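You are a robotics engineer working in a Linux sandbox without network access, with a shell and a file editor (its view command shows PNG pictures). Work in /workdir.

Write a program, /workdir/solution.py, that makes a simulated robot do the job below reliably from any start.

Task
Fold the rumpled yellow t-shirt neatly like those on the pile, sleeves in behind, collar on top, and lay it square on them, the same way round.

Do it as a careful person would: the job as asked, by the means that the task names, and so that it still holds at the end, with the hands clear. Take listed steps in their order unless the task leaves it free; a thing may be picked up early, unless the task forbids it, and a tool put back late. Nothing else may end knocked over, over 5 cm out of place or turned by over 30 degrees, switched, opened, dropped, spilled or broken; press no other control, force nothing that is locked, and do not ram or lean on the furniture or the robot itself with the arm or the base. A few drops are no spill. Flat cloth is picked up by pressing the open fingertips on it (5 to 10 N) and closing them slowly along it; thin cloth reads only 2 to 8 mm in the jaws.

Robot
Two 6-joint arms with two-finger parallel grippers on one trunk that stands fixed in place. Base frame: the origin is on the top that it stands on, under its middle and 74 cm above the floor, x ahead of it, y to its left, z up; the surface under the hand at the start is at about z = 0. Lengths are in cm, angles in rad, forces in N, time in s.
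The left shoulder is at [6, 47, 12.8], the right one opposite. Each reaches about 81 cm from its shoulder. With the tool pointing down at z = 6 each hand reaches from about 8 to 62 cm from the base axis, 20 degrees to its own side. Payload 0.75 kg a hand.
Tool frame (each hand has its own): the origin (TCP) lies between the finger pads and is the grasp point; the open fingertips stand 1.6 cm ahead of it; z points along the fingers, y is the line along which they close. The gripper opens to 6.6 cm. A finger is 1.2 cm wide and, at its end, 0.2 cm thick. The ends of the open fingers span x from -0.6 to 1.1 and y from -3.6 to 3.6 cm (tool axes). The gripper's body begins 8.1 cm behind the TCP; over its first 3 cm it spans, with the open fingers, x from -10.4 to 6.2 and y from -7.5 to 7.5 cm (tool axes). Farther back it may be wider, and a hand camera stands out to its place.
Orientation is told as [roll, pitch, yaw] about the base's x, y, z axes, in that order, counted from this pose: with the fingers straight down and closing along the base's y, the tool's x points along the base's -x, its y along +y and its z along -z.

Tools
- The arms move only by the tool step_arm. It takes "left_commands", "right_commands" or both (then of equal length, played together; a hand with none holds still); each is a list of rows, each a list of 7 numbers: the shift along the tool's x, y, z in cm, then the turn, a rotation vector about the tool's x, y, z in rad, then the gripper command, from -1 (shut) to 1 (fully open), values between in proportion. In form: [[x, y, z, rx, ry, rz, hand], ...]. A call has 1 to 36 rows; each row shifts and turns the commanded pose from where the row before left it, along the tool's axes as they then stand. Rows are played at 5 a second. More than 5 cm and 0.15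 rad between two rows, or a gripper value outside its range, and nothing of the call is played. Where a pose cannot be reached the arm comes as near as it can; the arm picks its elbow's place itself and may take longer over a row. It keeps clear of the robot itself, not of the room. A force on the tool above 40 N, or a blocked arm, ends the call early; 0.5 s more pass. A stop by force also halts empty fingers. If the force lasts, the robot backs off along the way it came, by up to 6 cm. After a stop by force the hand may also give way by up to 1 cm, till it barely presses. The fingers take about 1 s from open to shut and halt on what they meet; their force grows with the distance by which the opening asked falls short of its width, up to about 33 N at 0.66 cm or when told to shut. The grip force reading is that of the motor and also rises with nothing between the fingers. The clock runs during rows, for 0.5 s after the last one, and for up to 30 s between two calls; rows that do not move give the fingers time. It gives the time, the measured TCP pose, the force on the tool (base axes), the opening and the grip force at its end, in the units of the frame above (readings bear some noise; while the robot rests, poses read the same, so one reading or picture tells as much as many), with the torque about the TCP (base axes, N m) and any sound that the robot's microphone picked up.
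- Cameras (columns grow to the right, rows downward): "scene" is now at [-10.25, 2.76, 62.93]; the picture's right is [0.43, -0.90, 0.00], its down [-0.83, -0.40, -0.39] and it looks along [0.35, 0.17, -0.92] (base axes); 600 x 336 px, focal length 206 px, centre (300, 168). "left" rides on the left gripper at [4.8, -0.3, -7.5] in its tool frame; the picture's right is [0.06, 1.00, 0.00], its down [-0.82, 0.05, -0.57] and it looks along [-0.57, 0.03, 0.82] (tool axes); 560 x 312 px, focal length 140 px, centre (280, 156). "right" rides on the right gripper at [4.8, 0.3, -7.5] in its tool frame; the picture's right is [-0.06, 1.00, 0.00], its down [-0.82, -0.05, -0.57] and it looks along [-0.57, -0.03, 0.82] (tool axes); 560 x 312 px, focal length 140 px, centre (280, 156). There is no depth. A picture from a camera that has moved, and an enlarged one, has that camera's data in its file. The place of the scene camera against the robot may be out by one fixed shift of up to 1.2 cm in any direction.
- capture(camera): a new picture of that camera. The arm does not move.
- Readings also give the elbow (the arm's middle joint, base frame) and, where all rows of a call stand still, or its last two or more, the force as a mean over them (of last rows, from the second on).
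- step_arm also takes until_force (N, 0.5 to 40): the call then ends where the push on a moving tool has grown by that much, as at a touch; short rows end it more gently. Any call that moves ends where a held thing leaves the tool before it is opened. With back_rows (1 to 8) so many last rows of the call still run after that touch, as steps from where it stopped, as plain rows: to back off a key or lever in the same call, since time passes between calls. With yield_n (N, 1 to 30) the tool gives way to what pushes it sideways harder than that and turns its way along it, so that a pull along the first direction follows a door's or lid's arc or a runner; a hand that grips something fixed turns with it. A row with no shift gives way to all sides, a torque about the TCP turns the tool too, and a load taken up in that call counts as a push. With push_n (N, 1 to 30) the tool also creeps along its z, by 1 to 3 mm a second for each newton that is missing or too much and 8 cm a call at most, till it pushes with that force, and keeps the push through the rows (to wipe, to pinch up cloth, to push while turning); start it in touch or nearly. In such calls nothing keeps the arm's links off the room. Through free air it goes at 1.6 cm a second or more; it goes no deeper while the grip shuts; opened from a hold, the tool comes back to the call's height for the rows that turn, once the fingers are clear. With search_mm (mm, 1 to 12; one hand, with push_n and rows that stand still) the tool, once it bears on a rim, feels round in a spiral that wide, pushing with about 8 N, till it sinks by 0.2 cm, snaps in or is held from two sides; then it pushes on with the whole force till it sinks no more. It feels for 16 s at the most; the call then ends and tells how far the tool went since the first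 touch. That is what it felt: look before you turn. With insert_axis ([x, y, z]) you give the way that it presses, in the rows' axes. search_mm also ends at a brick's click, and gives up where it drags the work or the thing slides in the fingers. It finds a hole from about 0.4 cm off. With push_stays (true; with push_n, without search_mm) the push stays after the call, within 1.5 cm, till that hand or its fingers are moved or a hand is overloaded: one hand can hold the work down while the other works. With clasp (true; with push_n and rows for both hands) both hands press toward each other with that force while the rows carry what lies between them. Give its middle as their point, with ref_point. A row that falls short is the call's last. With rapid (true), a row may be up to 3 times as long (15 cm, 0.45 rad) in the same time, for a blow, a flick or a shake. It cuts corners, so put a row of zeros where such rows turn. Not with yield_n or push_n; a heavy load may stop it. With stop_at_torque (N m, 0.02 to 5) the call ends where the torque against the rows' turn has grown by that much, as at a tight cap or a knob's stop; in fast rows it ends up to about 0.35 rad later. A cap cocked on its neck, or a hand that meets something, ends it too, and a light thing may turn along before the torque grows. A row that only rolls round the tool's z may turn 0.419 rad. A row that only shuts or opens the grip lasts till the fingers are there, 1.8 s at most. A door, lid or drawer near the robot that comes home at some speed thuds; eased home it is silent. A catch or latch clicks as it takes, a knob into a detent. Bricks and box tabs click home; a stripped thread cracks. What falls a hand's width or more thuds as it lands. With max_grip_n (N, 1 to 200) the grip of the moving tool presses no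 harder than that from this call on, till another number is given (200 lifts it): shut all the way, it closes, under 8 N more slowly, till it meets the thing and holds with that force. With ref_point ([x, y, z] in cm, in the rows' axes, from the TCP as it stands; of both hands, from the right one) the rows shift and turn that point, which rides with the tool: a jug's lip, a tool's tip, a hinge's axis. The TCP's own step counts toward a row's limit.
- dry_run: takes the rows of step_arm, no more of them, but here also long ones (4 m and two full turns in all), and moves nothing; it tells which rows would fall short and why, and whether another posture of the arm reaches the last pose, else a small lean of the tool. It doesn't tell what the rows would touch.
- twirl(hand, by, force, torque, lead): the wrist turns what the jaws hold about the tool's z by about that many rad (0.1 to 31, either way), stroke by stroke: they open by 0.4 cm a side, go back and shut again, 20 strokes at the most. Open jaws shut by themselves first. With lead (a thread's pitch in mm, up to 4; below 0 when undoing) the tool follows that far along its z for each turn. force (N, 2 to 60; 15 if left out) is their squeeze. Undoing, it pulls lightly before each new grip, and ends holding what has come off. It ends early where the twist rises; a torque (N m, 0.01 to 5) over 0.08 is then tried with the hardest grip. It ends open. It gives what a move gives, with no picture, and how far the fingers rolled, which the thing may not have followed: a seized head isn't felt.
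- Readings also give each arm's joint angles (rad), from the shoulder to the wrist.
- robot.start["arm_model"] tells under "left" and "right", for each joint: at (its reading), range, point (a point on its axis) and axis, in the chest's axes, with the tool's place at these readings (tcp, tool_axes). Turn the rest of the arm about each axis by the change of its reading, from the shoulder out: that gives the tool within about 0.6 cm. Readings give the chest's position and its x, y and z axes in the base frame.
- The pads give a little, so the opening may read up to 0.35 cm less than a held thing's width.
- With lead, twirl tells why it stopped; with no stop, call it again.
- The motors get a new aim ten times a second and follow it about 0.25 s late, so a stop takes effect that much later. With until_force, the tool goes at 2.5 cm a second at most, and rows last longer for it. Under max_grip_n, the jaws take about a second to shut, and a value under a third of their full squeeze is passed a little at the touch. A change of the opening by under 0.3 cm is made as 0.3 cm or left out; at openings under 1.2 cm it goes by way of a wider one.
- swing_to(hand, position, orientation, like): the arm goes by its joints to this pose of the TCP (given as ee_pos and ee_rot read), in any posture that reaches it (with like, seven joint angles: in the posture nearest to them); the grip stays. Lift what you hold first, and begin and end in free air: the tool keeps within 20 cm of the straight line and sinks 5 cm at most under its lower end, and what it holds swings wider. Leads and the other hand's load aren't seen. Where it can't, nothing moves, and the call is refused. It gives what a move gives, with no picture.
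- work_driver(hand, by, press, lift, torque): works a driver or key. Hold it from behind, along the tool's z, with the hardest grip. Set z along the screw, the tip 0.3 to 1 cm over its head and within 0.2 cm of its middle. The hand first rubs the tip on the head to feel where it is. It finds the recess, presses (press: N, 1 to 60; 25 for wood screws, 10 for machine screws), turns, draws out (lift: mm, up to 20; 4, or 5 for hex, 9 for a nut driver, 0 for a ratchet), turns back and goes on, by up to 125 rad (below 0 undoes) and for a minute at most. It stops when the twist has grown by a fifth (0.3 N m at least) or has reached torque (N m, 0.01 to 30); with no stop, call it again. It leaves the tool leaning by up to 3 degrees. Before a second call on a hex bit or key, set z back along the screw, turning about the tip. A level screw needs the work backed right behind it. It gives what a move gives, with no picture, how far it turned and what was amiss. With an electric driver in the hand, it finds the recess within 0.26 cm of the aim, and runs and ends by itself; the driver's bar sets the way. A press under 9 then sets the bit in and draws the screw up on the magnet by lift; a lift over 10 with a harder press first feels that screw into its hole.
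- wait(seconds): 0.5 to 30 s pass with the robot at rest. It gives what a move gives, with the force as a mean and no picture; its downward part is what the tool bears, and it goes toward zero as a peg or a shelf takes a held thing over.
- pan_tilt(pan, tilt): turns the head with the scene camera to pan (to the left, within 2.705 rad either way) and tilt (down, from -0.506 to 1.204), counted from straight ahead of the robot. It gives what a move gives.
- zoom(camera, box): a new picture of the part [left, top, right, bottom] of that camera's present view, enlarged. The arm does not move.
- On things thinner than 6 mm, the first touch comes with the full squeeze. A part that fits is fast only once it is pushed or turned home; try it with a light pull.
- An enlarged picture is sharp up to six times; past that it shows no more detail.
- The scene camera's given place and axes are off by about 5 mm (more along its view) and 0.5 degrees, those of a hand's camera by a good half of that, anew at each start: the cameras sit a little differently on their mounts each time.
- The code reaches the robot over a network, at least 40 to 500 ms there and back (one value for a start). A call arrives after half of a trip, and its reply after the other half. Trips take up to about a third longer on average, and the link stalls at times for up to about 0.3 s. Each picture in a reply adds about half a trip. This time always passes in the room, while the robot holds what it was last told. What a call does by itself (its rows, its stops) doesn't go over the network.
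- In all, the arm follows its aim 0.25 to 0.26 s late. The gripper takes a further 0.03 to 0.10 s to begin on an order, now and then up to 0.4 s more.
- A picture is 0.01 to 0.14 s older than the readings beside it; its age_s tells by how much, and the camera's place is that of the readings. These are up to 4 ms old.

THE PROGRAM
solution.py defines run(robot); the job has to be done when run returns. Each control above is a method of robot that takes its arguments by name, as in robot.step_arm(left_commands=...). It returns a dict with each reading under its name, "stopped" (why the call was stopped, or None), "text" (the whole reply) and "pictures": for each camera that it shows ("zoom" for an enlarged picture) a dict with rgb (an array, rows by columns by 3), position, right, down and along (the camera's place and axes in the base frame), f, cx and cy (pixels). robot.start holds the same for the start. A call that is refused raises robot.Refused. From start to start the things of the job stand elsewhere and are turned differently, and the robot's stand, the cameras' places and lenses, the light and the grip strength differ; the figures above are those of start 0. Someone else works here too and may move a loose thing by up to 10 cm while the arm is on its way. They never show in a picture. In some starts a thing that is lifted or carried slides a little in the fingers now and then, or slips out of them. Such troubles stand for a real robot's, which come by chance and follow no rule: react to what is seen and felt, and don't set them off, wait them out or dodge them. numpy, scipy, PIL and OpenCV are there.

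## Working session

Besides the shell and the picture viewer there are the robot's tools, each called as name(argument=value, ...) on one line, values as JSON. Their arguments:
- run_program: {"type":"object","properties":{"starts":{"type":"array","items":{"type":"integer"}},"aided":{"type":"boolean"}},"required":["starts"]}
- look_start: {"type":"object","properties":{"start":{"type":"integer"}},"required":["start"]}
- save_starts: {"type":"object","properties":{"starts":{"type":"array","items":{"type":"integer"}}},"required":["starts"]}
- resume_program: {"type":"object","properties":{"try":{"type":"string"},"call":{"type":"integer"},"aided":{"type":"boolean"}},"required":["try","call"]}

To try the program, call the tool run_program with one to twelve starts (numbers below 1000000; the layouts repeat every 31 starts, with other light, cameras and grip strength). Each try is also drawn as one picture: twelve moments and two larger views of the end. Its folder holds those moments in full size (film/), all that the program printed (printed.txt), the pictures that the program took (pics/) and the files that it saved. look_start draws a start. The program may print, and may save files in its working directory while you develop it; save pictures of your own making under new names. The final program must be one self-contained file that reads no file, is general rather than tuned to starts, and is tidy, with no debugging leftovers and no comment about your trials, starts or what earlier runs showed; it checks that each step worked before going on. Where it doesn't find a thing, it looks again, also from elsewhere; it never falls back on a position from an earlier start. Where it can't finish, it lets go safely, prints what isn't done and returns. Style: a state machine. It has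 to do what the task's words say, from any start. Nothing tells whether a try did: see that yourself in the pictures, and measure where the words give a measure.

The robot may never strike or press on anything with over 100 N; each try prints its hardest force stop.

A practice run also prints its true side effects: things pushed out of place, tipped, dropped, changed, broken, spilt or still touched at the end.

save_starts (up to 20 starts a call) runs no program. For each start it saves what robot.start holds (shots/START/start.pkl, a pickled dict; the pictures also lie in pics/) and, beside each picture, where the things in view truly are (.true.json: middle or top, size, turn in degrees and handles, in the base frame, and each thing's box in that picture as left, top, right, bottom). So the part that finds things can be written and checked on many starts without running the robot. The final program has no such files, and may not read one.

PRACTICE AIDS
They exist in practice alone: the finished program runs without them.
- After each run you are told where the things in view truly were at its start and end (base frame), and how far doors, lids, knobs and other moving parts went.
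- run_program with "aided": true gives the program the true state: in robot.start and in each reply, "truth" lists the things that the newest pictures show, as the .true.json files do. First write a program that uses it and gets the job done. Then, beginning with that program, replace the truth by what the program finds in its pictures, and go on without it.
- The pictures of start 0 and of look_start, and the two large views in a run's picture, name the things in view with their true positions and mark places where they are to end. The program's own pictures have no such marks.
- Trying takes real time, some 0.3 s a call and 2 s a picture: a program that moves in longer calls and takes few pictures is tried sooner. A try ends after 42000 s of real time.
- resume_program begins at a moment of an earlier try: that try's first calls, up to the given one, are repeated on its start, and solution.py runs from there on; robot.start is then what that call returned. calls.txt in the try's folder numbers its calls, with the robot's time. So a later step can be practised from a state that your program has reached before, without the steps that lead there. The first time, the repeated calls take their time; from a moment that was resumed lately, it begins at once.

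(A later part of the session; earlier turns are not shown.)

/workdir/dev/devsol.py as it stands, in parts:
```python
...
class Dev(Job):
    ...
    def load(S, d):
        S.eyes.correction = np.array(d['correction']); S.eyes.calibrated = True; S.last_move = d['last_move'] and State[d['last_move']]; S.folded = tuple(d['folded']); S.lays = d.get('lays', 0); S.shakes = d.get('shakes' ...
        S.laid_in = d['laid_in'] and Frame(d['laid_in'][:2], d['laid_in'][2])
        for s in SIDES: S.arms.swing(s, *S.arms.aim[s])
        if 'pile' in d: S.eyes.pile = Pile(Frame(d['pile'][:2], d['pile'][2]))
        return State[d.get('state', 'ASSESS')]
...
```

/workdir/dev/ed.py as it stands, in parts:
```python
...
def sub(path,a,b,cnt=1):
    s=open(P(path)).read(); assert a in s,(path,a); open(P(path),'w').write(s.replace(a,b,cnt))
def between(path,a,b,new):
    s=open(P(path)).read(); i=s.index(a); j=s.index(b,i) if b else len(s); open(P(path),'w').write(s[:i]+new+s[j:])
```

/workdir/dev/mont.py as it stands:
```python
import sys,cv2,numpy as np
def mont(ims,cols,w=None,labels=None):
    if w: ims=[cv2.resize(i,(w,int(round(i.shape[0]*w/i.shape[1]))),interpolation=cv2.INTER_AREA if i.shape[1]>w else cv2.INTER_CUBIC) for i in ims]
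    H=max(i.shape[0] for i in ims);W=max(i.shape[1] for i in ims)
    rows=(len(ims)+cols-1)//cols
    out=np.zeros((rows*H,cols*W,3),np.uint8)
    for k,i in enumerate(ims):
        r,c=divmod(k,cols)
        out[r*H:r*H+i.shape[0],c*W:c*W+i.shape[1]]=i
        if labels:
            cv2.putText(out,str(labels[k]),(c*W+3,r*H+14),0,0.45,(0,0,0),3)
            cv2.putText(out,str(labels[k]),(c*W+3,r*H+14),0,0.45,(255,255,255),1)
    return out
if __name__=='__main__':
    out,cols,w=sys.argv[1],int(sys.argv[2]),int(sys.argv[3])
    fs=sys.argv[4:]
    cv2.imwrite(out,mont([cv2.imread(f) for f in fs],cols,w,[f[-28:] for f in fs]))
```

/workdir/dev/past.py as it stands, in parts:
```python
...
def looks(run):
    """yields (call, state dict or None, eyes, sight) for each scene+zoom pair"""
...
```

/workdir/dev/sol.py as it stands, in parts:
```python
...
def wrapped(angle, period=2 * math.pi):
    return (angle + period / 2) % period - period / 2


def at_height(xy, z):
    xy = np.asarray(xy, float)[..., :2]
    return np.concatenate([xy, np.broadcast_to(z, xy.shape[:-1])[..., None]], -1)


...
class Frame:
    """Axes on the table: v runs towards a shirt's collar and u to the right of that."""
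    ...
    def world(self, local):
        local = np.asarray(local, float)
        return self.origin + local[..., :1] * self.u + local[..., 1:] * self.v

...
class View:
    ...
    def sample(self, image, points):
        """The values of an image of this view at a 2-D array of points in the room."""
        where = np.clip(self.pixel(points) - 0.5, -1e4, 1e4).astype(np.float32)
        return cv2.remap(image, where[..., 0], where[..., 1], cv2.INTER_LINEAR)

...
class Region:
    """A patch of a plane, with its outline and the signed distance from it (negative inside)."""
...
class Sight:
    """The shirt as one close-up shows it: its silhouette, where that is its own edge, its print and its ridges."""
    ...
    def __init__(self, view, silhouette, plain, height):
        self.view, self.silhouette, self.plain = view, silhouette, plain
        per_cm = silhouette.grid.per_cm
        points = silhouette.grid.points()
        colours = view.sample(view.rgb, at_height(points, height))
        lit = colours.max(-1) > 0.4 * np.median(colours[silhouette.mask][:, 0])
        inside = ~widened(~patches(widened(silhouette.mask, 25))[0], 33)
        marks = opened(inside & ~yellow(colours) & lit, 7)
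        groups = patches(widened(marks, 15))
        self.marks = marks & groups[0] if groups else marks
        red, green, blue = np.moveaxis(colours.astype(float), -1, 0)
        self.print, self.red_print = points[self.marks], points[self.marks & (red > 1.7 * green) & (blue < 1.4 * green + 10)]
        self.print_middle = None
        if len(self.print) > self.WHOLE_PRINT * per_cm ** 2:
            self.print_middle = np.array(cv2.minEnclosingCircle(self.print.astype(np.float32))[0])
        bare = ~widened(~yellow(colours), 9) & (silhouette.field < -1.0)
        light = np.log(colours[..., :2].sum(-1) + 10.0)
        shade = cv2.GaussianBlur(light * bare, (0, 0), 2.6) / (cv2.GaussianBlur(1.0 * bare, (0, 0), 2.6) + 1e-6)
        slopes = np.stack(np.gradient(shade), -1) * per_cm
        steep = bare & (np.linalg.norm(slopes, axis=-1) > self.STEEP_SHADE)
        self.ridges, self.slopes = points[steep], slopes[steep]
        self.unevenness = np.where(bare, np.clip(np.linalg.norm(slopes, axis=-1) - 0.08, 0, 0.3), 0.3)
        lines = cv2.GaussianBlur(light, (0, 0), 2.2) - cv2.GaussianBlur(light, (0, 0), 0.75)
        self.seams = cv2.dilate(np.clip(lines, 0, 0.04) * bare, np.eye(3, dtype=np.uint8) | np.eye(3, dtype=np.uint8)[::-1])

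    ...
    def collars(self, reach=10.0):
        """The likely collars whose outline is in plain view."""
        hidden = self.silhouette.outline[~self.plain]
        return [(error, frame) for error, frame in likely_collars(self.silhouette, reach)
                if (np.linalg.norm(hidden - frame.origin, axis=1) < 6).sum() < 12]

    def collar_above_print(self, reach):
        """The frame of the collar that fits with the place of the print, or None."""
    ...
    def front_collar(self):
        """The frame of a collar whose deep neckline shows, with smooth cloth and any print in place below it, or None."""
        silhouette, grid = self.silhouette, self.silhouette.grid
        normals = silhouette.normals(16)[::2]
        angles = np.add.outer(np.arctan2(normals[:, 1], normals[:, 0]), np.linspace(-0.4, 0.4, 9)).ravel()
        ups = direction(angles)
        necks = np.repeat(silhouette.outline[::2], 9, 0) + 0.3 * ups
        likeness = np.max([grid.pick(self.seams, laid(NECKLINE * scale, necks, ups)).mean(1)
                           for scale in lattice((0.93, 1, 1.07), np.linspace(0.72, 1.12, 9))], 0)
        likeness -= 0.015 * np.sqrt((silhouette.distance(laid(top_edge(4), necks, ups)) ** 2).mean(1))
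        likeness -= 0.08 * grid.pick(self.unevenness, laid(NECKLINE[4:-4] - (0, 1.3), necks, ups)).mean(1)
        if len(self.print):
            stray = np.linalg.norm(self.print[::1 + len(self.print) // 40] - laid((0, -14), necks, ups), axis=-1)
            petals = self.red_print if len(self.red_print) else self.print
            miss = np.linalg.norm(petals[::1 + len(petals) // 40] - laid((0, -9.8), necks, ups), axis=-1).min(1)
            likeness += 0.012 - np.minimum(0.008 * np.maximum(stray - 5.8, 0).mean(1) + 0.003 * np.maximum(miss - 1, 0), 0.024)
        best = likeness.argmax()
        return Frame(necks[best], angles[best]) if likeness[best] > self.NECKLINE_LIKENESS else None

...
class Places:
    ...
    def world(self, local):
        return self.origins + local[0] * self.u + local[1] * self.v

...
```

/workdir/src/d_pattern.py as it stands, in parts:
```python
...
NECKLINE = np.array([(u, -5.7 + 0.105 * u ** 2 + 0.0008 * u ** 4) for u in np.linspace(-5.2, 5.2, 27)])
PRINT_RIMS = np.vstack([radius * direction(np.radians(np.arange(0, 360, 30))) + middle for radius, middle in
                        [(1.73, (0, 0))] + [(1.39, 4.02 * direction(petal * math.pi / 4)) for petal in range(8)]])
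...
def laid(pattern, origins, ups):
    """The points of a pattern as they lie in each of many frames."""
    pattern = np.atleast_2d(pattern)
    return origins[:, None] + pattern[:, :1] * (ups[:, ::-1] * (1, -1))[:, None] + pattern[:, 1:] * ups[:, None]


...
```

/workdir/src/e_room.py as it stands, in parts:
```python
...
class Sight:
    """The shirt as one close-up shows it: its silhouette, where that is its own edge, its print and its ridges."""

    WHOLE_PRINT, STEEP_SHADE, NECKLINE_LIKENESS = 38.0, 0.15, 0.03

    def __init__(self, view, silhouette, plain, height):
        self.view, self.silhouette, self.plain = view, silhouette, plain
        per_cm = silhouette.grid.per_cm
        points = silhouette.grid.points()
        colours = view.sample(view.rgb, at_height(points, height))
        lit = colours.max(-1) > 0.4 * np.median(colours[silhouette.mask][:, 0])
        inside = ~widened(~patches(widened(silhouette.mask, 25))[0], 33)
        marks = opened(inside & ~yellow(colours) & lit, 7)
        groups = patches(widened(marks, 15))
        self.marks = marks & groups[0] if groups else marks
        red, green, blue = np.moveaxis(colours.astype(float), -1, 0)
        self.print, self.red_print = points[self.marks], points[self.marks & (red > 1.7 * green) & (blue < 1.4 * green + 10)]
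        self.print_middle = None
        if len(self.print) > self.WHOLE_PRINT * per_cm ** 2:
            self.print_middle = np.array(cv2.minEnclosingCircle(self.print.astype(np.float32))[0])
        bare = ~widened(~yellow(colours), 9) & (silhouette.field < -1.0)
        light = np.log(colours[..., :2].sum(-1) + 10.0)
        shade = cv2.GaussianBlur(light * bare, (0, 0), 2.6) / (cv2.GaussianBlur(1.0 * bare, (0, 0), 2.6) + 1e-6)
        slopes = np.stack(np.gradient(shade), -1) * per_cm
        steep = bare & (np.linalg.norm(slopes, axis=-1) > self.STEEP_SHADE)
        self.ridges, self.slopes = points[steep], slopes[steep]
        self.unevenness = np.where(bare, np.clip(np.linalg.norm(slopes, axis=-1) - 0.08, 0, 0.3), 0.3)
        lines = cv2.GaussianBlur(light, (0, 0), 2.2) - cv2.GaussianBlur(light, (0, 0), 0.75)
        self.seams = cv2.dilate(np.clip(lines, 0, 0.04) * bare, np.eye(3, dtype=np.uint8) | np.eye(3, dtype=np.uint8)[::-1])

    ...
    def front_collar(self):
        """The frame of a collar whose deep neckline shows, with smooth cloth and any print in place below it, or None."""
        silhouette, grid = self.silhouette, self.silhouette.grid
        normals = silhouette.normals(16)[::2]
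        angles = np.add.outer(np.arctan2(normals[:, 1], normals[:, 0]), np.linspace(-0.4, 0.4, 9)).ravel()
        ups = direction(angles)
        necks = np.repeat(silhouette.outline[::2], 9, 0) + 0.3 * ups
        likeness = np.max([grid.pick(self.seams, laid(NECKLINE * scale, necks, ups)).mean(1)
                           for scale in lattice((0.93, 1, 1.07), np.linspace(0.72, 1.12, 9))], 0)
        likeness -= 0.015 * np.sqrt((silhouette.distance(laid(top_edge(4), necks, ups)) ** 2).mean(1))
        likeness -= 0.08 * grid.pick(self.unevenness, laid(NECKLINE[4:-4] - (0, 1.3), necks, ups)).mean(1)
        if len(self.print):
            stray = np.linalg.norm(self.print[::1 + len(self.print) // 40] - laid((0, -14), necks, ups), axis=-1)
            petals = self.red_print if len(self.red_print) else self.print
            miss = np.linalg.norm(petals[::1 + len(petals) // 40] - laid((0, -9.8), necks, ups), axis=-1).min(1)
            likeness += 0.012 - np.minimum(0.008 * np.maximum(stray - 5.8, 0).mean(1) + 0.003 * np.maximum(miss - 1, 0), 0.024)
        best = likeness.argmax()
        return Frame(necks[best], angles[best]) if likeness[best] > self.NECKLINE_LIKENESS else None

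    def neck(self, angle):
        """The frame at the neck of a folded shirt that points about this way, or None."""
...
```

```bash
cd /workdir; cat dev/puppet.py dev/variants.py dev/fake.py dev/allfake.sh dev/brief.py dev/sheet.py dev/build.py; cat /tmp/t8.py
```

```text
class Puppet:
    """Paints a make-believe shirt into the pictures and lifts low poses clear of the real one."""
    def __init__(S, r, air, V):
        S.r = r; S.air = air; S.V = V; S.Refused = r.Refused; S.shape = None; S.mark = None; S.cmd = {}; S.shut = {}; S.start = S.fix(dict(r.start)); S.heap = None
        for s in SIDES: S.sync(s, S.start)
    def up(S, p): return p + UP * 9 * np.clip(1 - p[2] / 25, 0, 1) * S.air
    def down(S, p): return p - UP * 9 * np.clip(1 - (p[2] - 9) / 16, 0, 1) * S.air
    def axes(S, o, s): return Rotation.from_euler('xyz', o[s + '_ee_rot']).as_matrix() @ TOOL_DOWN
    def sync(S, s, o): S.cmd[s] = np.array(o[s + '_ee_pos'], float), S.axes(o, s)
    def fix(S, o):
        for s in SIDES:
            if s + '_ee_pos' in o: o[s + '_ee_pos'] = S.down(np.array(o[s + '_ee_pos'], float)).tolist()
            if S.shut.get(s) and s + '_grip_width' in o: o[s + '_grip_width'] = 1.2
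        return o
    def pan_tilt(S, **k): return S.fix(S.r.pan_tilt(**k))
    def wait(S, **k):
        o = S.fix(S.r.wait(**k))
        for s in SIDES: S.sync(s, o)
        return o
    def swing_to(S, **k):
        o = S.fix(S.r.swing_to(**k)); S.cmd[k['hand']] = np.array(k['position']), Rotation.from_euler('xyz', k['orientation']).as_matrix() @ TOOL_DOWN; return o
    def step_arm(S, **k):
        for s in SIDES:
            rows = []
            for r in k.get(s + '_commands', []):
                p, R = S.cmd[s]; q = p + R @ r[:3]; d = R.T @ (S.up(q) - S.up(p)); rows.append([*d.tolist(), *r[3:]]); S.cmd[s] = q, R @ turn(r[3:6]); S.shut[s] = r[6] == -1
            if rows: k[s + '_commands'] = rows
        return S.fix(S.r.step_arm(**k))
    def paint(S, p):
        p = dict(p); v = View(p); im = v.rgb.copy()
        if S.shape is not None:
            m = widened(yellow(im) & ~v.covered_by(S.pile.corners(1.2)), 9) & ~v.covered_by(S.pile.corners(1.2)); ring = widened(m, 15) & ~m & ~v.covered_by(S.pile.corners(1.2))
            if m.any(): im[widened(m, 9) & ~v.covered_by(S.pile.corners(1.2))] = np.median(im[ring], 0)
            for poly in S.shape: cv2.fillPoly(im, [np.round(16 * (v.pixel(at_height(poly, .5)) - .5)).astype(np.int32)], (220, 170, 50), cv2.LINE_AA, 4)
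            off = S.table.top.distance(v.on_plane(np.stack(np.indices(im.shape[:2])[::-1], -1) + .5, .5 * UP, UP)) > 0.2; im[off] = v.rgb[off]
            if S.mark is not None: cv2.fillPoly(im, [v.pixel(at_height(S.mark + 4.4 * direction(np.linspace(0, 6.28, 30)), .5)).astype(np.int32)], (200, 60, 120))
        p['rgb'] = im; return p
    def capture(S, **k): o = S.fix(S.r.capture(**k)); o['pictures'] = {c: S.paint(p) for c, p in o['pictures'].items()}; return o
    def zoom(S, **k): o = S.fix(S.r.zoom(**k)); o['pictures'] = {c: S.paint(p) for c, p in o['pictures'].items()}; return o
    def planned(S, job, best): S.pile = job.eyes.pile; S.table = job.eyes.table
    def trail(S, side, F): S.first = side; S.mark = None; S.shape = [F.world([(-1, 0), (1, 0), (7, -25), (5, -41), (0, -45), (-7, -30)])]
    def after(S, st, job):
        G = job.laid_in; O = resampled(OUTLINE, .4)
        if st is State.SHAKE_OUT:
            e = {s: job.plan.legs[-1][s][-1][0][:2] for s in SIDES}; a, b = e[S.first], e[OTHER[S.first]]; back = unit(job.plan.legs[-1][S.first][0][0][:2] - a)
            g = 1 if np.cross(at_height(b - a, 0), at_height(back, 0))[2] > 0 else -1; c, h = np.array([-23. * g, -12]), np.array([13.5 * g, -41.5])
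            F = Frame((0, 0), heading(b - a) - heading(Frame((0, 0), 0).world(h - c))); F = Frame((a + b) / 2 - F.world((c + h) / 2), F.angle); W = F.world(O); d = (W - a) @ back
            S.shape = [W - np.minimum(d, 0)[:, None] * back, W - (np.maximum(d, 0) + 2 * np.minimum(d, 0))[:, None] * back]; S.mark = F.world((0, -12)) if g > 0 else None; S.flip = g < 0
        elif st in (State.LAY_BY_SHOULDERS, State.LAY_BY_HEM):
            if st is State.LAY_BY_SHOULDERS and (S.flip or S.V.get('hem')): O[:, 1] = np.minimum(O[:, 1], -4)
            S.shape = [G.world(O)]; S.mark = G.world((0, -14.6))
        elif st in (State.FOLD_SIDES, State.FOLD_FIRST_SIDE, State.FOLD_SECOND_SIDE):
            for w in job.folded: O[:, 0] = w * np.minimum(w * O[:, 0], 9.3 + O[:, 1] / 20)
            S.shape = [G.world(O)]; S.mark = G.world((0, -14.6))
        elif st is State.FOLD_IN_HALF:
            O[:, 0] = np.clip(O[:, 0], -9.2, 9.2); O[:, 1] = np.maximum(O[:, 1], -21.5); G = G.moved((0, -HALF_FOLD_TRAVEL)); S.shape = [G.world(O)]; S.mark = G.world((0, -14.6))
        elif st is State.SHIFT_PACKET:
            (s, w), = job.plan.legs[0].items(); d = (w[-1][0] - job.plan.starts[s][0])[:2]; S.shape = [S.shape[0] + d]; S.mark = S.mark + d
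        elif st in (State.LAY_ON_PILE,): S.shape = []; S.mark = None


BASE = dict(air=0, verbose=1, TIME_LIMIT=175, LAST_RESTART=0, MOST_SETBACKS=2, LENIENCE=1.5)
VAR = {**{k: dict(DIRECT=False) for k in (36, 45, 60, 55)}, **{k: dict(FAN=False) for k in (40, 46)}}
# kinematic stand-in robot for smoke tests: replays given pictures
import sys,pickle,numpy as np,cv2,json,glob; sys.path.insert(0,'/workdir/dev')
from sol import *
def scene(s):
    f=glob.glob(f'/workdir/runs/006_start{s}/D.pkl')
    if f: return pickle.load(open(f[0],'rb'))['scene']
    f=sorted(glob.glob(sorted(glob.glob(f'/workdir/runs/01[2-9]_start{s}'))[-1]+'/pics/*_scene.png')); f=[x for x in f if int(x.split('/')[-1][:3])>=9][0]
    d=json.load(open(f[:-4]+'.json')); d['rgb']=cv2.imread(f)[...,::-1].copy(); return d
class Fake:
    class Refused(Exception): pass
    def __init__(S,s):
        S.start=pickle.load(open((glob.glob(f'/workdir/shots/{s}/start.pkl')+['/workdir/shots/25/start.pkl'])[0],'rb')); S.P=scene(s); S.R={k:v for k,v in S.start.items() if k not in('pictures','text')}; S.t=0
    def out(S,**k): return {**S.R,'time':S.t,'stopped':None,'text':'time',**k}
    def pan_tilt(S,pan,tilt): return S.out()
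    def wait(S,seconds): return S.out()
    def swing_to(S,hand,position,orientation,like=None): S.R[hand+'_ee_pos']=position; S.R[hand+'_ee_rot']=orientation; return S.out()
    def capture(S,camera): return S.out(pictures={camera:dict(S.P)})
    def zoom(S,camera,box):
        p=dict(S.P); k=min(600/(box[2]-box[0]),336/(box[3]-box[1])); c=np.array([box[0]+box[2],box[1]+box[3]])/2; t=np.array([300,168])-k*c
        p['rgb']=cv2.warpAffine(p['rgb'],np.array([[k,0,t[0]],[0,k,t[1]]]),(600,336)); p['f']*=k; p['cx']=p['cx']*k+t[0]; p['cy']=p['cy']*k+t[1]
        return S.out(pictures={'zoom':p})
    def step_arm(S,**k):
        for s in SIDES:
            rows=k.get(s+'_commands')
            if not rows: continue
            assert len(rows)<=36
            p=np.array(S.R[s+'_ee_pos'],float); R=Rotation.from_euler('xyz',S.R[s+'_ee_rot']).as_matrix()@TOOL_DOWN
            for r in rows:
                assert np.linalg.norm(r[:3])<=5 and np.linalg.norm(r[3:6])<=.15 and -1<=r[6]<=1,r
                p=p+R@r[:3]; R=R@turn(r[3:6]); sp=arm_posture(s,p+R@FINGERTIP,R)[0]; assert sp<59.8,(s,p,sp)
            S.R[s+'_ee_pos']=p.tolist(); S.R[s+'_ee_rot']=Rotation.from_matrix(R@TOOL_DOWN).as_euler('xyz').tolist(); S.R[s+'_grip_width']=max(.3,(rows[-1][6]+1)*3.3); n=len(rows)
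        S.t+=n*.2+.7; return S.out()
if __name__=='__main__':
    import devsol as D,os,time
    for s in sys.argv[1].split(','):
        os.makedirs(f'/workdir/runs/fake_start{s}',exist_ok=True); os.chdir(f'/workdir/runs/fake_start{s}'); os.system('rm -f d*.png')
        V={**D.BASE,'verbose':0,**eval(sys.argv[2] if len(sys.argv)>2 else '{}')}; p=D.Puppet(Fake(int(s)),False,V); j=D.Dev(p,V,p); print('=====',s); j.run()
#!/bin/bash
# usage: allfake.sh starts
cd /workdir; echo $1 | tr ',' '\n' | xargs -P2 -I{} sh -c 'python dev/fake.py {} "dict(TIME_LIMIT=400,verbose=2,MOST_SETBACKS=0)" > /tmp/fake_{}.txt 2>&1'
python - $1 <<'PY'
import sys,re
for s in sys.argv[1].split(','):
    o=s.rjust(2)+' '; st=''
    for l in open(f'/tmp/fake_{s}.txt'):
        m=re.match(r'\[\d+\] \S+ ([A-Z_]+)$',l.strip())
        if m: st=m[1]; o+='' if st in('CALIBRATE','CHECK_PILE') else '|'+{'FOLD_SIDES':'fan','SHAKE_OUT':'sh','LAY_BY_SHOULDERS':'ls','LAY_BY_HEM':'lh','FOLD_FIRST_SIDE':'f1','FOLD_SECOND_SIDE':'f2','FOLD_IN_HALF':'half','SHIFT_PACKET':'shift','LAY_ON_PILE':'pile'}.get(st,st)+' '
        m=re.match(r'\s+plan \[(.*?)\] (\S+) (?:droop \S+ )?(\[.*?\]) \{',l)
        if m: o+='%.0f+%.0f '%(min(map(float,m[1].split(','))),float(m[2]))+(re.sub(r'\.0|[ \[\]\']','',m[3])+' ' if st in('FOLD_SIDES','FOLD_FIRST_SIDE','LAY_BY_SHOULDERS') else '')
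        if 'no plan' in l: o+='NOPLAN'+l.split('plan')[1].strip()[:60]+' '
        if 'Error' in l: o+=l.strip()[:80]
    print(o[:300])
PY
import sys,re
run=sys.argv[1]
for s in sys.argv[2].split(','):
    print('==',s)
    for l in open(f'/workdir/runs/{run}_start{s}/log.txt'):
        l=l.rstrip()
        m=re.match(r'\[(\d+)\] (\d+)s/\d+ look area (\d+) print (\d+)(.*)',l)
        if m:
            t=m[5]; t=re.sub(r' hems \[([\d.]*).*?\]',r' h\1',t); t=re.sub(r'folded |side|hem|print | +(?=[-\d])(?<=\[ )',' ',t); t=re.sub(r' +',' ',t).replace('collar','c').replace('r 0.','r.').replace('s -0.','s-.').replace('s 0.','s.')
            if int(m[3])>600 or 'len' in t: print(f' [{m[1]}] {m[2]}s A{m[3]} P{m[4]}{t}',end='')
        elif re.match(r'\[\d+\] \S+ [A-Z_]+$',l): print(' >',l.split()[-1]) if l.split()[-1] not in('CALIBRATE','CHECK_PILE') else 0
        elif re.search('TEXT|SETBACK|no plan|Error|CRASH|SLOW|^[a-z_]+: |FINISHED|packet',l): print('   ',l.strip()[:200])
import sys,glob,cv2,numpy as np,re
sys.path.insert(0,'/workdir/dev')
from mont import mont
# sheet.py run starts(comma) regex cols width
run,starts,pat,cols,w=sys.argv[1],sys.argv[2].split(','),sys.argv[3],int(sys.argv[4]),int(sys.argv[5])
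ims=[];lab=[]
for s in starts:
    for f in sorted(glob.glob(f'/workdir/runs/{run}_start{s}/d[0-9]*.png')):
        n=f.split('/')[-1][1:-4]
        if re.search(pat,n): im=cv2.imread(f); ims.append(cv2.resize(im,(w,w),interpolation=cv2.INTER_AREA)); lab.append(f'{s}:{n}')
cv2.imwrite('/workdir/view/a.png',mont(ims,cols,None,lab)); print(len(ims))
import glob,sys
s=''.join(open(f).read() for f in sorted(glob.glob('/workdir/src/*.py')))
open('/workdir/dev/sol.py','w').write(s)
d=s+''.join(open('/workdir/dev/'+f).read() for f in('layer.py','puppet.py','variants.py'))
open('/workdir/dev/devsol.py','w').write(d)
if 'dev' in sys.argv: open('/workdir/solution.py','w').write(d)
if 'final' in sys.argv: open('/workdir/solution.py','w').write(s)
import sys,pickle,time; sys.path.insert(0,'/workdir/dev')
from past import *
from mont import mont
import sol
src=open('/workdir/dev/sol.py').read().replace("return Frame(necks[best], angles[best]) if likeness[best] > self.NECKLINE_LIKENESS else None","return likeness[best],Frame(necks[best], angles[best])"); exec(src)
R=[]
for d in pickle.load(open('/tmp/looks.pkl','rb')):
    s=Sight(d['view'],Region(d['grid'],d['mask']),d['plain'],.5)
    t0=time.time(); a,F=s.front_collar(); dt=time.time()-t0; G=s.collar_above_print(8) or (s.collars() or [(0,F)])[0][1]
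    R.append((a,bool(d['st']['folded']),d['name'],0,np.linalg.norm(G.origin-F.origin),np.degrees(wrapped(G.angle-F.angle)),s,F,G))
R.sort(key=lambda r:r[0]); print(dt,len(R))
for f in (0,1): print(' '.join('%.0f%s'%(1000*r[0],'*' if r[4]<1.5 and abs(r[5])<12 else '') for r in R if r[1]==f))
g=np.array([(*r[8].local(r[7].origin),r[5]) for r in R if r[4]<1.5 and r[0]>.04]); print(g.mean(0),g.std(0))
ims=[];lab=[]
for a,b,name,e,dd,da,s,F,G in R:
    if a>.02 and not(dd<1.5 and abs(da)<12):
        g=F.world(np.stack(np.meshgrid(np.arange(-13,13,1/6),np.arange(5,-16,-1/6)),-1)); im=s.view.sample(s.view.rgb,at_height(g,.5))[...,::-1].copy()
        px=lambda p:tuple(np.round([(p[0]+13)*6,(5-p[1])*6]).astype(int).tolist())
        for p in NECKLINE[::3]: cv2.circle(im,px(p),1,(255,255,255),-1)
        ims.append(im); lab.append('%s %.0f'%(name,1000*a))
cv2.imwrite('/workdir/view/a.png',mont(ims[-32:],8,None,lab[-32:])); print(len(ims))
```

```bash
cd /workdir; cat /tmp/t7.py; cat dev/past.py; cat dev/ed.py; python dev/build.py; time python /tmp/t8.py
```

```text
import sys,pickle,time; sys.path.insert(0,'/workdir/dev')
from past import *
from mont import mont
ARC=np.array([(u,-5.7+.105*u*u+.0008*u**4) for u in np.linspace(-5.2,5.2,27)])
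def neckline(s):
    sil=s.silhouette; colours=s.view.sample(s.view.rgb,at_height(sil.grid.points(),.5)); light=np.log(colours[...,:2].sum(-1)+10.)
    bare=~widened(~yellow(colours),5)
    band=cv2.GaussianBlur(light,(0,0),2.2)-cv2.GaussianBlur(light,(0,0),.75)
    seams=cv2.dilate(np.clip(band,0,.04)*bare,np.ones((2,2)))
    slope=np.linalg.norm(np.gradient(cv2.GaussianBlur(light,(0,0),2.6)),axis=0)*6; rough=np.where(bare,np.clip(slope-.08,0,.3),.3)
    o=sil.outline; ups=unit(np.roll(o,-16,0)-np.roll(o,16,0))[:,::-1]*(-1,1); ups*=np.sign(np.median(sil.distance(o+ups)))
    ang=(np.arctan2(ups[::2,1],ups[::2,0])[:,None]+np.linspace(-.4,.4,9)).ravel(); v=direction(ang); u=v[:,::-1]*(1,-1); necks=np.repeat(o[::2],9,0)+.3*v
    W=lambda P: necks[:,None]+P[:,:1]*u[:,None]+P[:,1:]*v[:,None]
    half=HALF_TOP[:5]; top=np.vstack([half[:0:-1]*(-1,1),half]); mis=np.sqrt((sil.distance(W(top))**2).mean(1))
    def samp(I,P): c=np.clip(np.round(sil.grid.cells(P)).astype(int),0,np.array(sil.grid.shape)-1); return I[c[...,0],c[...,1]]
    sc=np.max([samp(seams,W(ARC*(w,1)+(0,d))).mean(1) for d in np.linspace(-.7,1.3,11) for w in (.93,1,1.07)],0)
    t=sc-.015*mis-.08*samp(rough,W(ARC[4:-4]+(0,-1.3))).mean(1)
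    if len(s.print)>20:
        P=s.print[::max(1,len(s.print)//40)]; mid=W(np.array([[0,-14.0]])); d=np.linalg.norm(P-mid,axis=-1)
        pet=np.linalg.norm(P-W(np.array([[0,-9.8]])),axis=-1).min(1)
        t+=.012-np.minimum(.008*np.maximum(d-5.8,0).mean(1)+.003*np.maximum(pet-1,0),.024)
    k=t.argmax(); far=np.linalg.norm(necks-necks[k],axis=1)>5
    return t[k],t[far].max(),Frame(necks[k],ang[k])
R=[]
for d in pickle.load(open('/tmp/looks.pkl','rb')):
    s=Sight(d['view'],Region(d['grid'],d['mask']),d['plain'],.5)
    if d['st']['folded']: continue
    t0=time.time(); a,b,F=neckline(s); dt=time.time()-t0; c=s.collars(); e,G=c[0] if c else (9,F)
    R.append((a,b,d['name'],e,np.linalg.norm(G.origin-F.origin),np.degrees(wrapped(G.angle-F.angle)),s,F,G))
R.sort(key=lambda r:r[0]); print(dt,len(R))
print(' '.join('%.0f/%.0f%s'%(1000*r[0],1000*r[1],'*' if r[4]<1.5 and abs(r[5])<12 else '') for r in R))
g=np.array([(*r[8].local(r[7].origin),r[5]) for r in R if r[3]<.2 and r[0]>.03]); print(g.mean(0),g.std(0))
ims=[];lab=[]
for a,b,name,e,dd,da,s,F,G in R:
    if a>.014 and not(dd<1.5 and abs(da)<12):
        g=F.world(np.stack(np.meshgrid(np.arange(-13,13,1/6),np.arange(5,-16,-1/6)),-1)); im=s.view.sample(s.view.rgb,at_height(g,.5))[...,::-1].copy()
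        px=lambda p:tuple(np.round([(p[0]+13)*6,(5-p[1])*6]).astype(int).tolist())
        for p in ARC[::3]: cv2.circle(im,px(p),1,(255,255,255),-1)
        ims.append(im); lab.append('%s %.0f'%(name,1000*a))
cv2.imwrite('/workdir/view/a.png',mont(ims[-32:],8,None,lab[-32:])); print(len(ims))
import sys,glob,json,re,cv2,numpy as np; sys.path.insert(0,'/workdir/dev')
from sol import *
def pic(f):
    d=json.load(open(f[:-4]+'.json')); d['rgb']=cv2.imread(f)[...,::-1].copy(); return d
class Replay:
    def __init__(S,scene,zoom): S.s,S.z=scene,zoom
    def capture(S,camera): return dict(pictures=dict(scene=pic(S.s)))
    def zoom(S,camera,box): return dict(pictures=dict(zoom=pic(S.z)))
def looks(run):
    """yields (call, state dict or None, eyes, sight) for each scene+zoom pair"""
    st={int(l.split(' ',1)[0]):eval(l.split(' ',1)[1]) for l in open(run+'/states.txt')}
    fs=sorted(glob.glob(run+'/pics/*.png')); e=Eyes(None); e.correction=np.array(next(iter(st.values()))['correction']); keys=sorted(st); out=[]
    pairs=[(a,b) for a,b in zip(fs,fs[1:]) if a.endswith('scene.png') and b.endswith('zoom.png') and int(a.split('/')[-1][:3])>=11]
    for a,b in pairs:
        e.robot=Replay(a,b); e.capture()
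        if e.pile is None: e.find_pile(); e.table=Table(e.overview)
        yield int(a.split('/')[-1][:3]),e,e.find_shirt()
import os
P=lambda p: os.path.join('/workdir',p)
def sub(path,a,b,cnt=1):
    s=open(P(path)).read(); assert a in s,(path,a); open(P(path),'w').write(s.replace(a,b,cnt))
def between(path,a,b,new):
    s=open(P(path)).read(); i=s.index(a); j=s.index(b,i) if b else len(s); open(P(path),'w').write(s[:i]+new+s[j:])
0.0850834846496582 230
11 17 17 17 18 18 18 18 18 19 19 19* 19 19 19 20 20 21 21 21 21 22 22 22 22 22 22 22 22 22 22 22 22 22 22 23 23 23 23 23 23 23 23 23 24 24 24 24 24 24 25 25 26* 26 26 27 27 27 27 27 28 28 28 31 31 31 33 34* 35* 37* 37 37* 38 40* 41 41 43 43* 44 45* 46* 46* 46* 47 47* 47 48* 48* 48* 48* 48* 48* 48 48* 48* 48* 48 49* 49* 49* 49* 49* 49* 49* 49* 49* 49* 49* 49* 49* 50* 50* 50* 50* 50* 50* 50* 50* 50* 50* 50* 50* 50* 51* 51* 51* 51* 51* 51* 51* 51* 51* 51* 51* 51* 51* 51* 51* 51* 52*
10 11 13 14 14 16 17 18 19 19 20* 20 20 22 23 24 24 24 29 29* 30* 30 32 32* 34 34 34* 34* 35* 35* 36* 36* 36* 36* 36 37* 37* 37* 37 38* 38* 38* 39 39* 39* 39 39* 40 40 41* 41 41* 41* 41* 41 42* 42* 42* 42* 42* 43* 43* 44* 44* 44* 44* 45* 45* 45 46* 47 48* 48* 48* 48* 48* 49* 49* 49* 49* 49* 49* 49* 49* 49* 50* 50* 50* 50* 50*
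[ 0.36687673 -0.16289864 -2.31335214] [0.41996863 0.1605407  2.60611797]
80
real	0m37.049s
user	0m36.456s
sys	0m0.764s
```

```bash
cd /workdir; cat > /tmp/t9.py <<'E'
import sys,pickle,time; sys.path.insert(0,'/workdir/dev')
from past import *
base=open('/workdir/dev/sol.py').read().replace("return Frame(necks[best], angles[best]) if likeness[best] > self.NECKLINE_LIKENESS else None","return likeness[best],Frame(necks[best], angles[best])")
X="np.eye(3, dtype=np.uint8) | np.eye(3, dtype=np.uint8)[::-1]"
V={'cur':[], 'd22':[(X,"np.ones((2, 2))")], 'd22r':[(X,"np.ones((2, 2))"),("0.003 * np.maximum(miss - 1, 0)","0.005 * np.maximum(miss - 1, 0)")],
 'd11':[(X,"np.ones((1, 1))"),("0.003 * np.maximum(miss - 1, 0)","0.005 * np.maximum(miss - 1, 0)"),("np.linspace(0.72, 1.12, 9)","np.linspace(0.72, 1.12, 13)")],
 'd22red':[(X,"np.ones((2, 2))"),("petals = self.red_print if len(self.red_print) else self.print","petals = self.red_print if len(self.red_print) else self.print + 99")]}
D=[d for d in pickle.load(open('/tmp/looks.pkl','rb')) if not d['st']['folded']]
for k in sys.argv[1:]:
    s=base
    for a,b in V[k]: assert a in s,a; s=s.replace(a,b)
    exec(s); R=[]
    for d in D:
        t=Sight(d['view'],Region(d['grid'],d['mask']),d['plain'],.5); a,F=t.front_collar(); G=t.collar_above_print(8) or (t.collars() or [(0,F)])[0][1]
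        R.append((a,d['name'],np.linalg.norm(G.origin-F.origin)<1.5 and abs(wrapped(G.angle-F.angle))<.21,len(t.print)//36,len(t.red_print)//36))
    R.sort(); print(k,' '.join('%s%s=%.0f(%d,%d)'%('*'*int(r[2]),r[1],1000*r[0],r[3],r[4]) for r in R if .022<r[0]<.043))
E
python /tmp/t9.py d22 d22r > /tmp/o1 & python /tmp/t9.py d11 d22red > /tmp/o2; wait; cat /tmp/o1 /tmp/o2
```

```text
d22 26:33:4=22(59,15) 30:46:0=22(0,0) *30:46:3=22(47,14) 26:34:3=23(0,0) 26:52:2=23(58,12) 27:35:6=25(0,0) 27:57:7=25(28,10) 27:32:3=25(12,6) 26:39:3=26(0,0) 27:35:5=26(20,7) 30:57:2=27(58,22) 27:70:1=29(18,5) *27:87:6=30(0,0) *26:58:1=32(23,6) 27:35:4=33(24,8) *30:12:2=33(57,20) 27:70:2=33(58,17) *27:42:3=36(55,20) 30:57:1=36(19,5) *26:33:3=37(33,9) 26:39:2=37(56,19) *27:50:6=38(53,17) *26:39:4=39(16,7) 26:39:1=41(17,5) 27:57:2=42(59,23) 27:38:3=43(64,11)
d22r 26:33:4=22(59,15) 30:46:0=22(0,0) 26:34:3=23(0,0) 26:52:2=23(58,12) 27:57:7=23(28,10) 27:35:6=25(0,0) 27:35:5=25(20,7) 27:32:3=25(12,6) 26:39:3=26(0,0) 30:57:2=27(58,22) 27:70:1=29(18,5) *27:87:6=30(0,0) *26:58:1=32(23,6) *30:12:2=32(57,20) 27:35:4=33(24,8) 27:70:2=33(58,17) *26:33:3=36(33,9) *27:42:3=36(55,20) 30:57:1=36(19,5) 26:39:2=37(56,19) *27:50:6=38(53,17) *26:39:4=39(16,7) 26:39:1=41(17,5) 27:57:2=42(59,23) 27:38:3=43(64,11)
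d11 27:70:2=23(58,17) *30:12:2=23(57,20) *26:58:1=24(23,6) 27:70:1=25(18,5) 27:35:4=26(24,8) *27:87:6=26(0,0) *26:33:3=28(33,9) *26:39:4=30(16,7) 27:42:3=30(55,20) 26:39:2=32(56,19) *27:50:6=33(53,17) 30:57:1=34(19,5) 26:39:1=35(17,5) *26:12:2=36(57,21) 27:46:2=37(58,16) 27:57:2=37(59,23) 27:38:2=37(64,12) 27:38:3=37(64,11) *30:35:2=39(59,22) *30:46:4=39(62,15) *30:60:1=39(10,5) *27:87:2=40(60,17) *26:60:1=40(36,10) *30:74:1=40(18,6) *27:42:2=41(58,22) *30:60:2=41(58,19) *30:35:1=41(21,7) *26:52:1=41(54,8) *27:38:4=42(66,11) *27:35:1=42(18,5) *27:38:1=42(33,6) *30:50:1=42(14,5) *27:74:1=42(18,5) *27:70:4=43(34,12) *27:47:2=43(62,16) *27:87:1=43(19,5) *26:45:2=43(60,14)
d22red 26:33:4=22(59,15) 30:46:0=22(0,0) *30:46:3=22(47,14) 26:34:3=23(0,0) 26:52:2=23(58,12) 27:35:6=25(0,0) 27:57:7=25(28,10) 27:32:3=25(12,6) 26:39:3=26(0,0) 27:35:5=26(20,7) 30:57:2=27(58,22) 27:70:1=29(18,5) *27:87:6=30(0,0) *26:58:1=32(23,6) 27:35:4=33(24,8) *30:12:2=33(57,20) 27:70:2=33(58,17) *27:42:3=36(55,20) 30:57:1=36(19,5) *26:33:3=37(33,9) 26:39:2=37(56,19) *27:50:6=38(53,17) *26:39:4=39(16,7) 26:39:1=41(17,5) 27:57:2=42(59,23) 27:38:3=43(64,11)
```

```bash
cd /workdir; cat > /tmp/t10.py <<'E'
import sys,pickle,time; sys.path.insert(0,'/workdir/dev')
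from past import *
from mont import mont
s=open('/workdir/dev/sol.py').read().replace("return Frame(necks[best], angles[best]) if likeness[best] > self.NECKLINE_LIKENESS else None","return likeness[best],Frame(necks[best], angles[best])").replace("np.eye(3, dtype=np.uint8) | np.eye(3, dtype=np.uint8)[::-1]","np.ones((2, 2))"); exec(s)
D={d['name']:d for d in pickle.load(open('/tmp/looks.pkl','rb'))}
ims=[];lab=[]
for n in '30:35:2 30:46:4 27:87:2 27:42:2 30:60:2 27:47:2 26:39:2 27:70:2 27:35:4 30:57:2 30:57:1 26:39:1 27:70:1 27:57:2 27:38:3'.split():
    d=D[n]; t=Sight(d['view'],Region(d['grid'],d['mask']),d['plain'],.5); a,F=t.front_collar()
    g=F.world(np.stack(np.meshgrid(np.arange(-15,15,1/7),np.arange(6,-24,-1/7)),-1)); im=t.view.sample(t.view.rgb,at_height(g,.5))[...,::-1].copy()
    ims.append(im); lab.append('%s %.0f'%(n,1000*a))
cv2.imwrite('/workdir/view/a.png',mont(ims,5,None,lab))
E
python /tmp/t10.py
```

```text
(no output)
```

View /workdir/view/a.png

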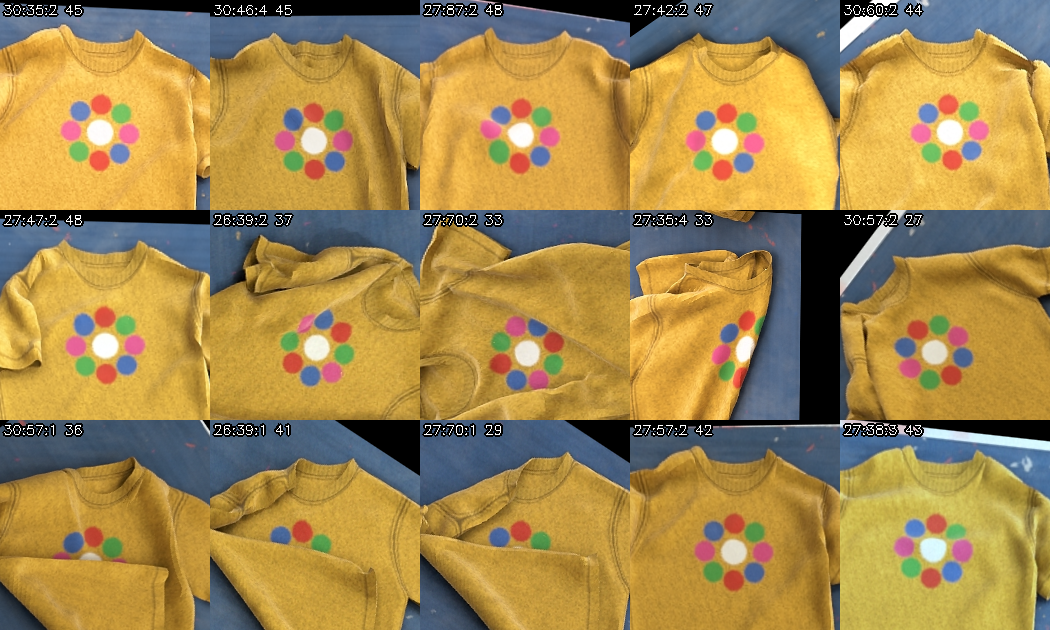

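```bash
cd /workdir; cat > /tmp/e3.py <<'E'
import sys; sys.path.insert(0,'/workdir/dev')
from ed import *
f='src/e_room.py'
sub(f,"np.eye(3, dtype=np.uint8) | np.eye(3, dtype=np.uint8)[::-1]","np.ones((2, 2))")
sub(f,"(blue < 1.4 * green + 10)","(blue < green + 0.06 * red)")
between(f,"        if len(self.print):\n            stray","        best = likeness.argmax()",'''        if len(self.print):
            stray = np.linalg.norm(self.print[::1 + len(self.print) // 40] - laid((0, -14), necks, ups), axis=-1)
            doubt = 0.008 * np.maximum(stray - 5.8, 0).mean(1)
            if len(self.red_print):
                petals = self.red_print[::1 + len(self.red_print) // 40]
                misses = [np.linalg.norm(petals - laid(petal, necks, ups), axis=-1) for petal in RED_PETALS]
                doubt += 0.008 * np.maximum(np.minimum(*misses) - 2.0, 0).mean(1)
            likeness += 0.012 - np.minimum(doubt, 0.03)
''')
sub('src/d_pattern.py',"PRINT_RIMS =","RED_PETALS = np.array([(0, -10.1), (0, -18.1)])\nPRINT_RIMS =")
E
python /tmp/e3.py; python dev/build.py; python /tmp/t9.py cur
```

```text
cur 30:46:0=22(0,0) 26:34:3=23(0,0) *26:33:3=23(33,2) 26:39:2=23(56,12) 27:35:6=25(0,0) *26:58:1=25(23,5) 26:39:3=26(0,0) *27:42:3=26(55,12) *30:12:2=26(57,13) 27:70:1=29(18,5) 27:35:4=29(24,5) *27:87:6=30(0,0) *26:39:4=33(16,3) *27:50:6=33(53,13) 30:57:1=35(19,5) 27:57:2=37(59,13) *27:70:4=38(34,7) *26:52:1=39(54,5) *26:12:2=39(57,13) 26:39:1=40(17,5) *30:46:4=40(62,12) *30:35:2=41(59,12) 27:38:3=41(64,9) 27:46:2=41(58,11) *30:60:2=41(58,11) *30:40:2=43(59,13) *26:40:2=43(59,10) *30:36:2=43(59,12)
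```

```bash
cd /workdir; cat > /tmp/e4.py <<'E'
import sys; sys.path.insert(0,'/workdir/dev')
from ed import *
f='src/e_room.py'
between(f,"                petals = self.red_print[::1","            likeness += 0.012",'''                petals = self.red_print[::1 + len(self.red_print) // 40] - laid((0, -10), necks, ups)
                aside = np.abs(petals[..., 0] * ups[:, 1:] - petals[..., 1] * ups[:, :1])
                doubt += 0.008 * np.maximum(aside - 1.8, 0).mean(1) + 0.003 * np.maximum(np.linalg.norm(petals, axis=-1).min(1) - 1, 0)
''')
sub('src/d_pattern.py',"RED_PETALS = np.array([(0, -10.1), (0, -18.1)])\n","")
E
python /tmp/e4.py; python dev/build.py; python /tmp/t9.py cur
```

```text
cur *26:33:3=22(33,2) *30:57:2=22(58,13) 30:46:0=22(0,0) 26:34:3=23(0,0) 26:39:2=24(56,12) 27:35:6=25(0,0) 26:39:3=26(0,0) *26:58:1=27(23,5) 27:70:1=28(18,5) *30:12:2=29(57,13) *27:42:3=29(55,12) *27:87:6=30(0,0) 27:35:4=31(24,5) *26:39:4=35(16,3) 30:57:1=35(19,5) *27:50:6=35(53,13) 27:57:2=39(59,13) *27:70:4=39(34,7) 26:39:1=39(17,5) *26:52:1=39(54,5) *26:12:2=41(57,13) *30:46:4=41(62,12) 27:38:3=42(64,9) *30:35:2=42(59,12) 27:46:2=42(58,11) *30:60:2=42(58,11)
```

```bash
cd /workdir; sed -i 's/NECKLINE_LIKENESS = 38.0, 0.15, 0.03$/NECKLINE_LIKENESS = 38.0, 0.15, 0.027/' src/e_room.py; grep -n "0.027" src/e_room.py; python dev/sheet.py 030 36,45,60,55 'look_lay_on_pile|end|side' 6 260; for s in 36 45 60 55; do grep -B1 "END pile" runs/030_start$s/log.txt | cut -c1-330; done; tail -1 runs/030_start45/truth.txt | cut -c1-1800
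```

```text
124:    WHOLE_PRINT, STEEP_SHADE, NECKLINE_LIKENESS = 38.0, 0.15, 0.027
15
       truth  neck (-0.5 10.0 6.4) own (1.7 4.6 6.9) (-2.5 -2.4 6.9) (-7.6 5.2 8.0) (0.9 2.6 7.1) top 11.0 open 0.24 corners (7.8 7.7 7.7) (-9.0 9.7 6.8) (-9.0 -10.0 6.5) (5.2 -10.7 8.6)
   END pile [22.34, -22.12, 0.57] State.GIVE_UP False
       truth  neck (1.4 10.1 6.4) own (3.6 6.4 6.8) (0.6 8.3 6.7) (-4.9 7.0 7.3) (3.8 6.8 8.7) top 10.0 open 0.25 corners (10.9 8.3 6.8) (-7.1 11.4 7.9) (-8.4 -8.9 8.6) (6.4 -10.9 8.4)
   END pile [29.1, -24.58, 0.15] State.DONE [0.34, 0.02, 0.08, 0.48, 0.24]
       truth  neck (-0.4 9.1 6.4) own (1.1 4.7 6.9) (0.2 1.9 6.7) (-4.7 5.4 8.7) (6.9 3.0 7.3) top 10.2 open 0.25 corners (-6.1 11.0 7.5) (-8.5 -10.1 9.3) (6.3 -13.3 8.7) (9.9 7.5 6.9)
   END pile [6.06, -21.99, 0.02] State.DONE [0.42, 0.34, 0.18, 0.44, 0.62]
       truth  neck (1.5 10.3 6.5) own (2.0 7.5 6.7) (0.6 8.5 6.7) (-5.1 8.0 7.1) (5.8 5.3 9.2) top 10.7 open 0.23 corners (-7.4 10.8 7.0) (-6.5 -9.7 8.4) (7.3 -9.5 8.4) (10.3 9.6 6.8)
   END pile [13.45, -22.94, -0.03] State.DONE [0.39, 0.54, 0.02, 0.14, 0.04]
137 [{"name": "yellow t-shirt", "centre": [28.9, -24.7, 7.8], "corners": [[38.9, -34.2, 6.8], [39.3, -15.9, 7.9], [19.1, -17.6, 8.6], [19.2, -32.5, 8.4]], "top_z": 10.0, "own_corners": [[36.0, -27.2, 6.8], [37.4, -24.0, 6.7], [35.3, -18.7, 7.3], [36.4, -27.3, 8.7]], "lies_open": 0.25, "neck": [39.3, -24.5, 6.4]}, {"name": "folded yellow t-shirt", "centre": [29.6, -24.9, 5.2], "size": [18.9, 22.9, 2.1], "yaw": -82.0, "tilt": 0, "foot_top_z": [4.2, 6.2]}, {"name": "folded yellow t-shirt", "centre": [30.3, -23.8, 3.1], "size": [18.9, 22.9, 2.1], "yaw": -81.0, "tilt": 0, "foot_top_z": [1.8, 4.3]}, {"name": "folded yellow t-shirt", "centre": [29.8, -24.5, 1.0], "size": [18.9, 22.9, 2.1],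 "yaw": -83.0, "tilt": 0, "foot_top_z": [-0.2, 2.2]}]
```

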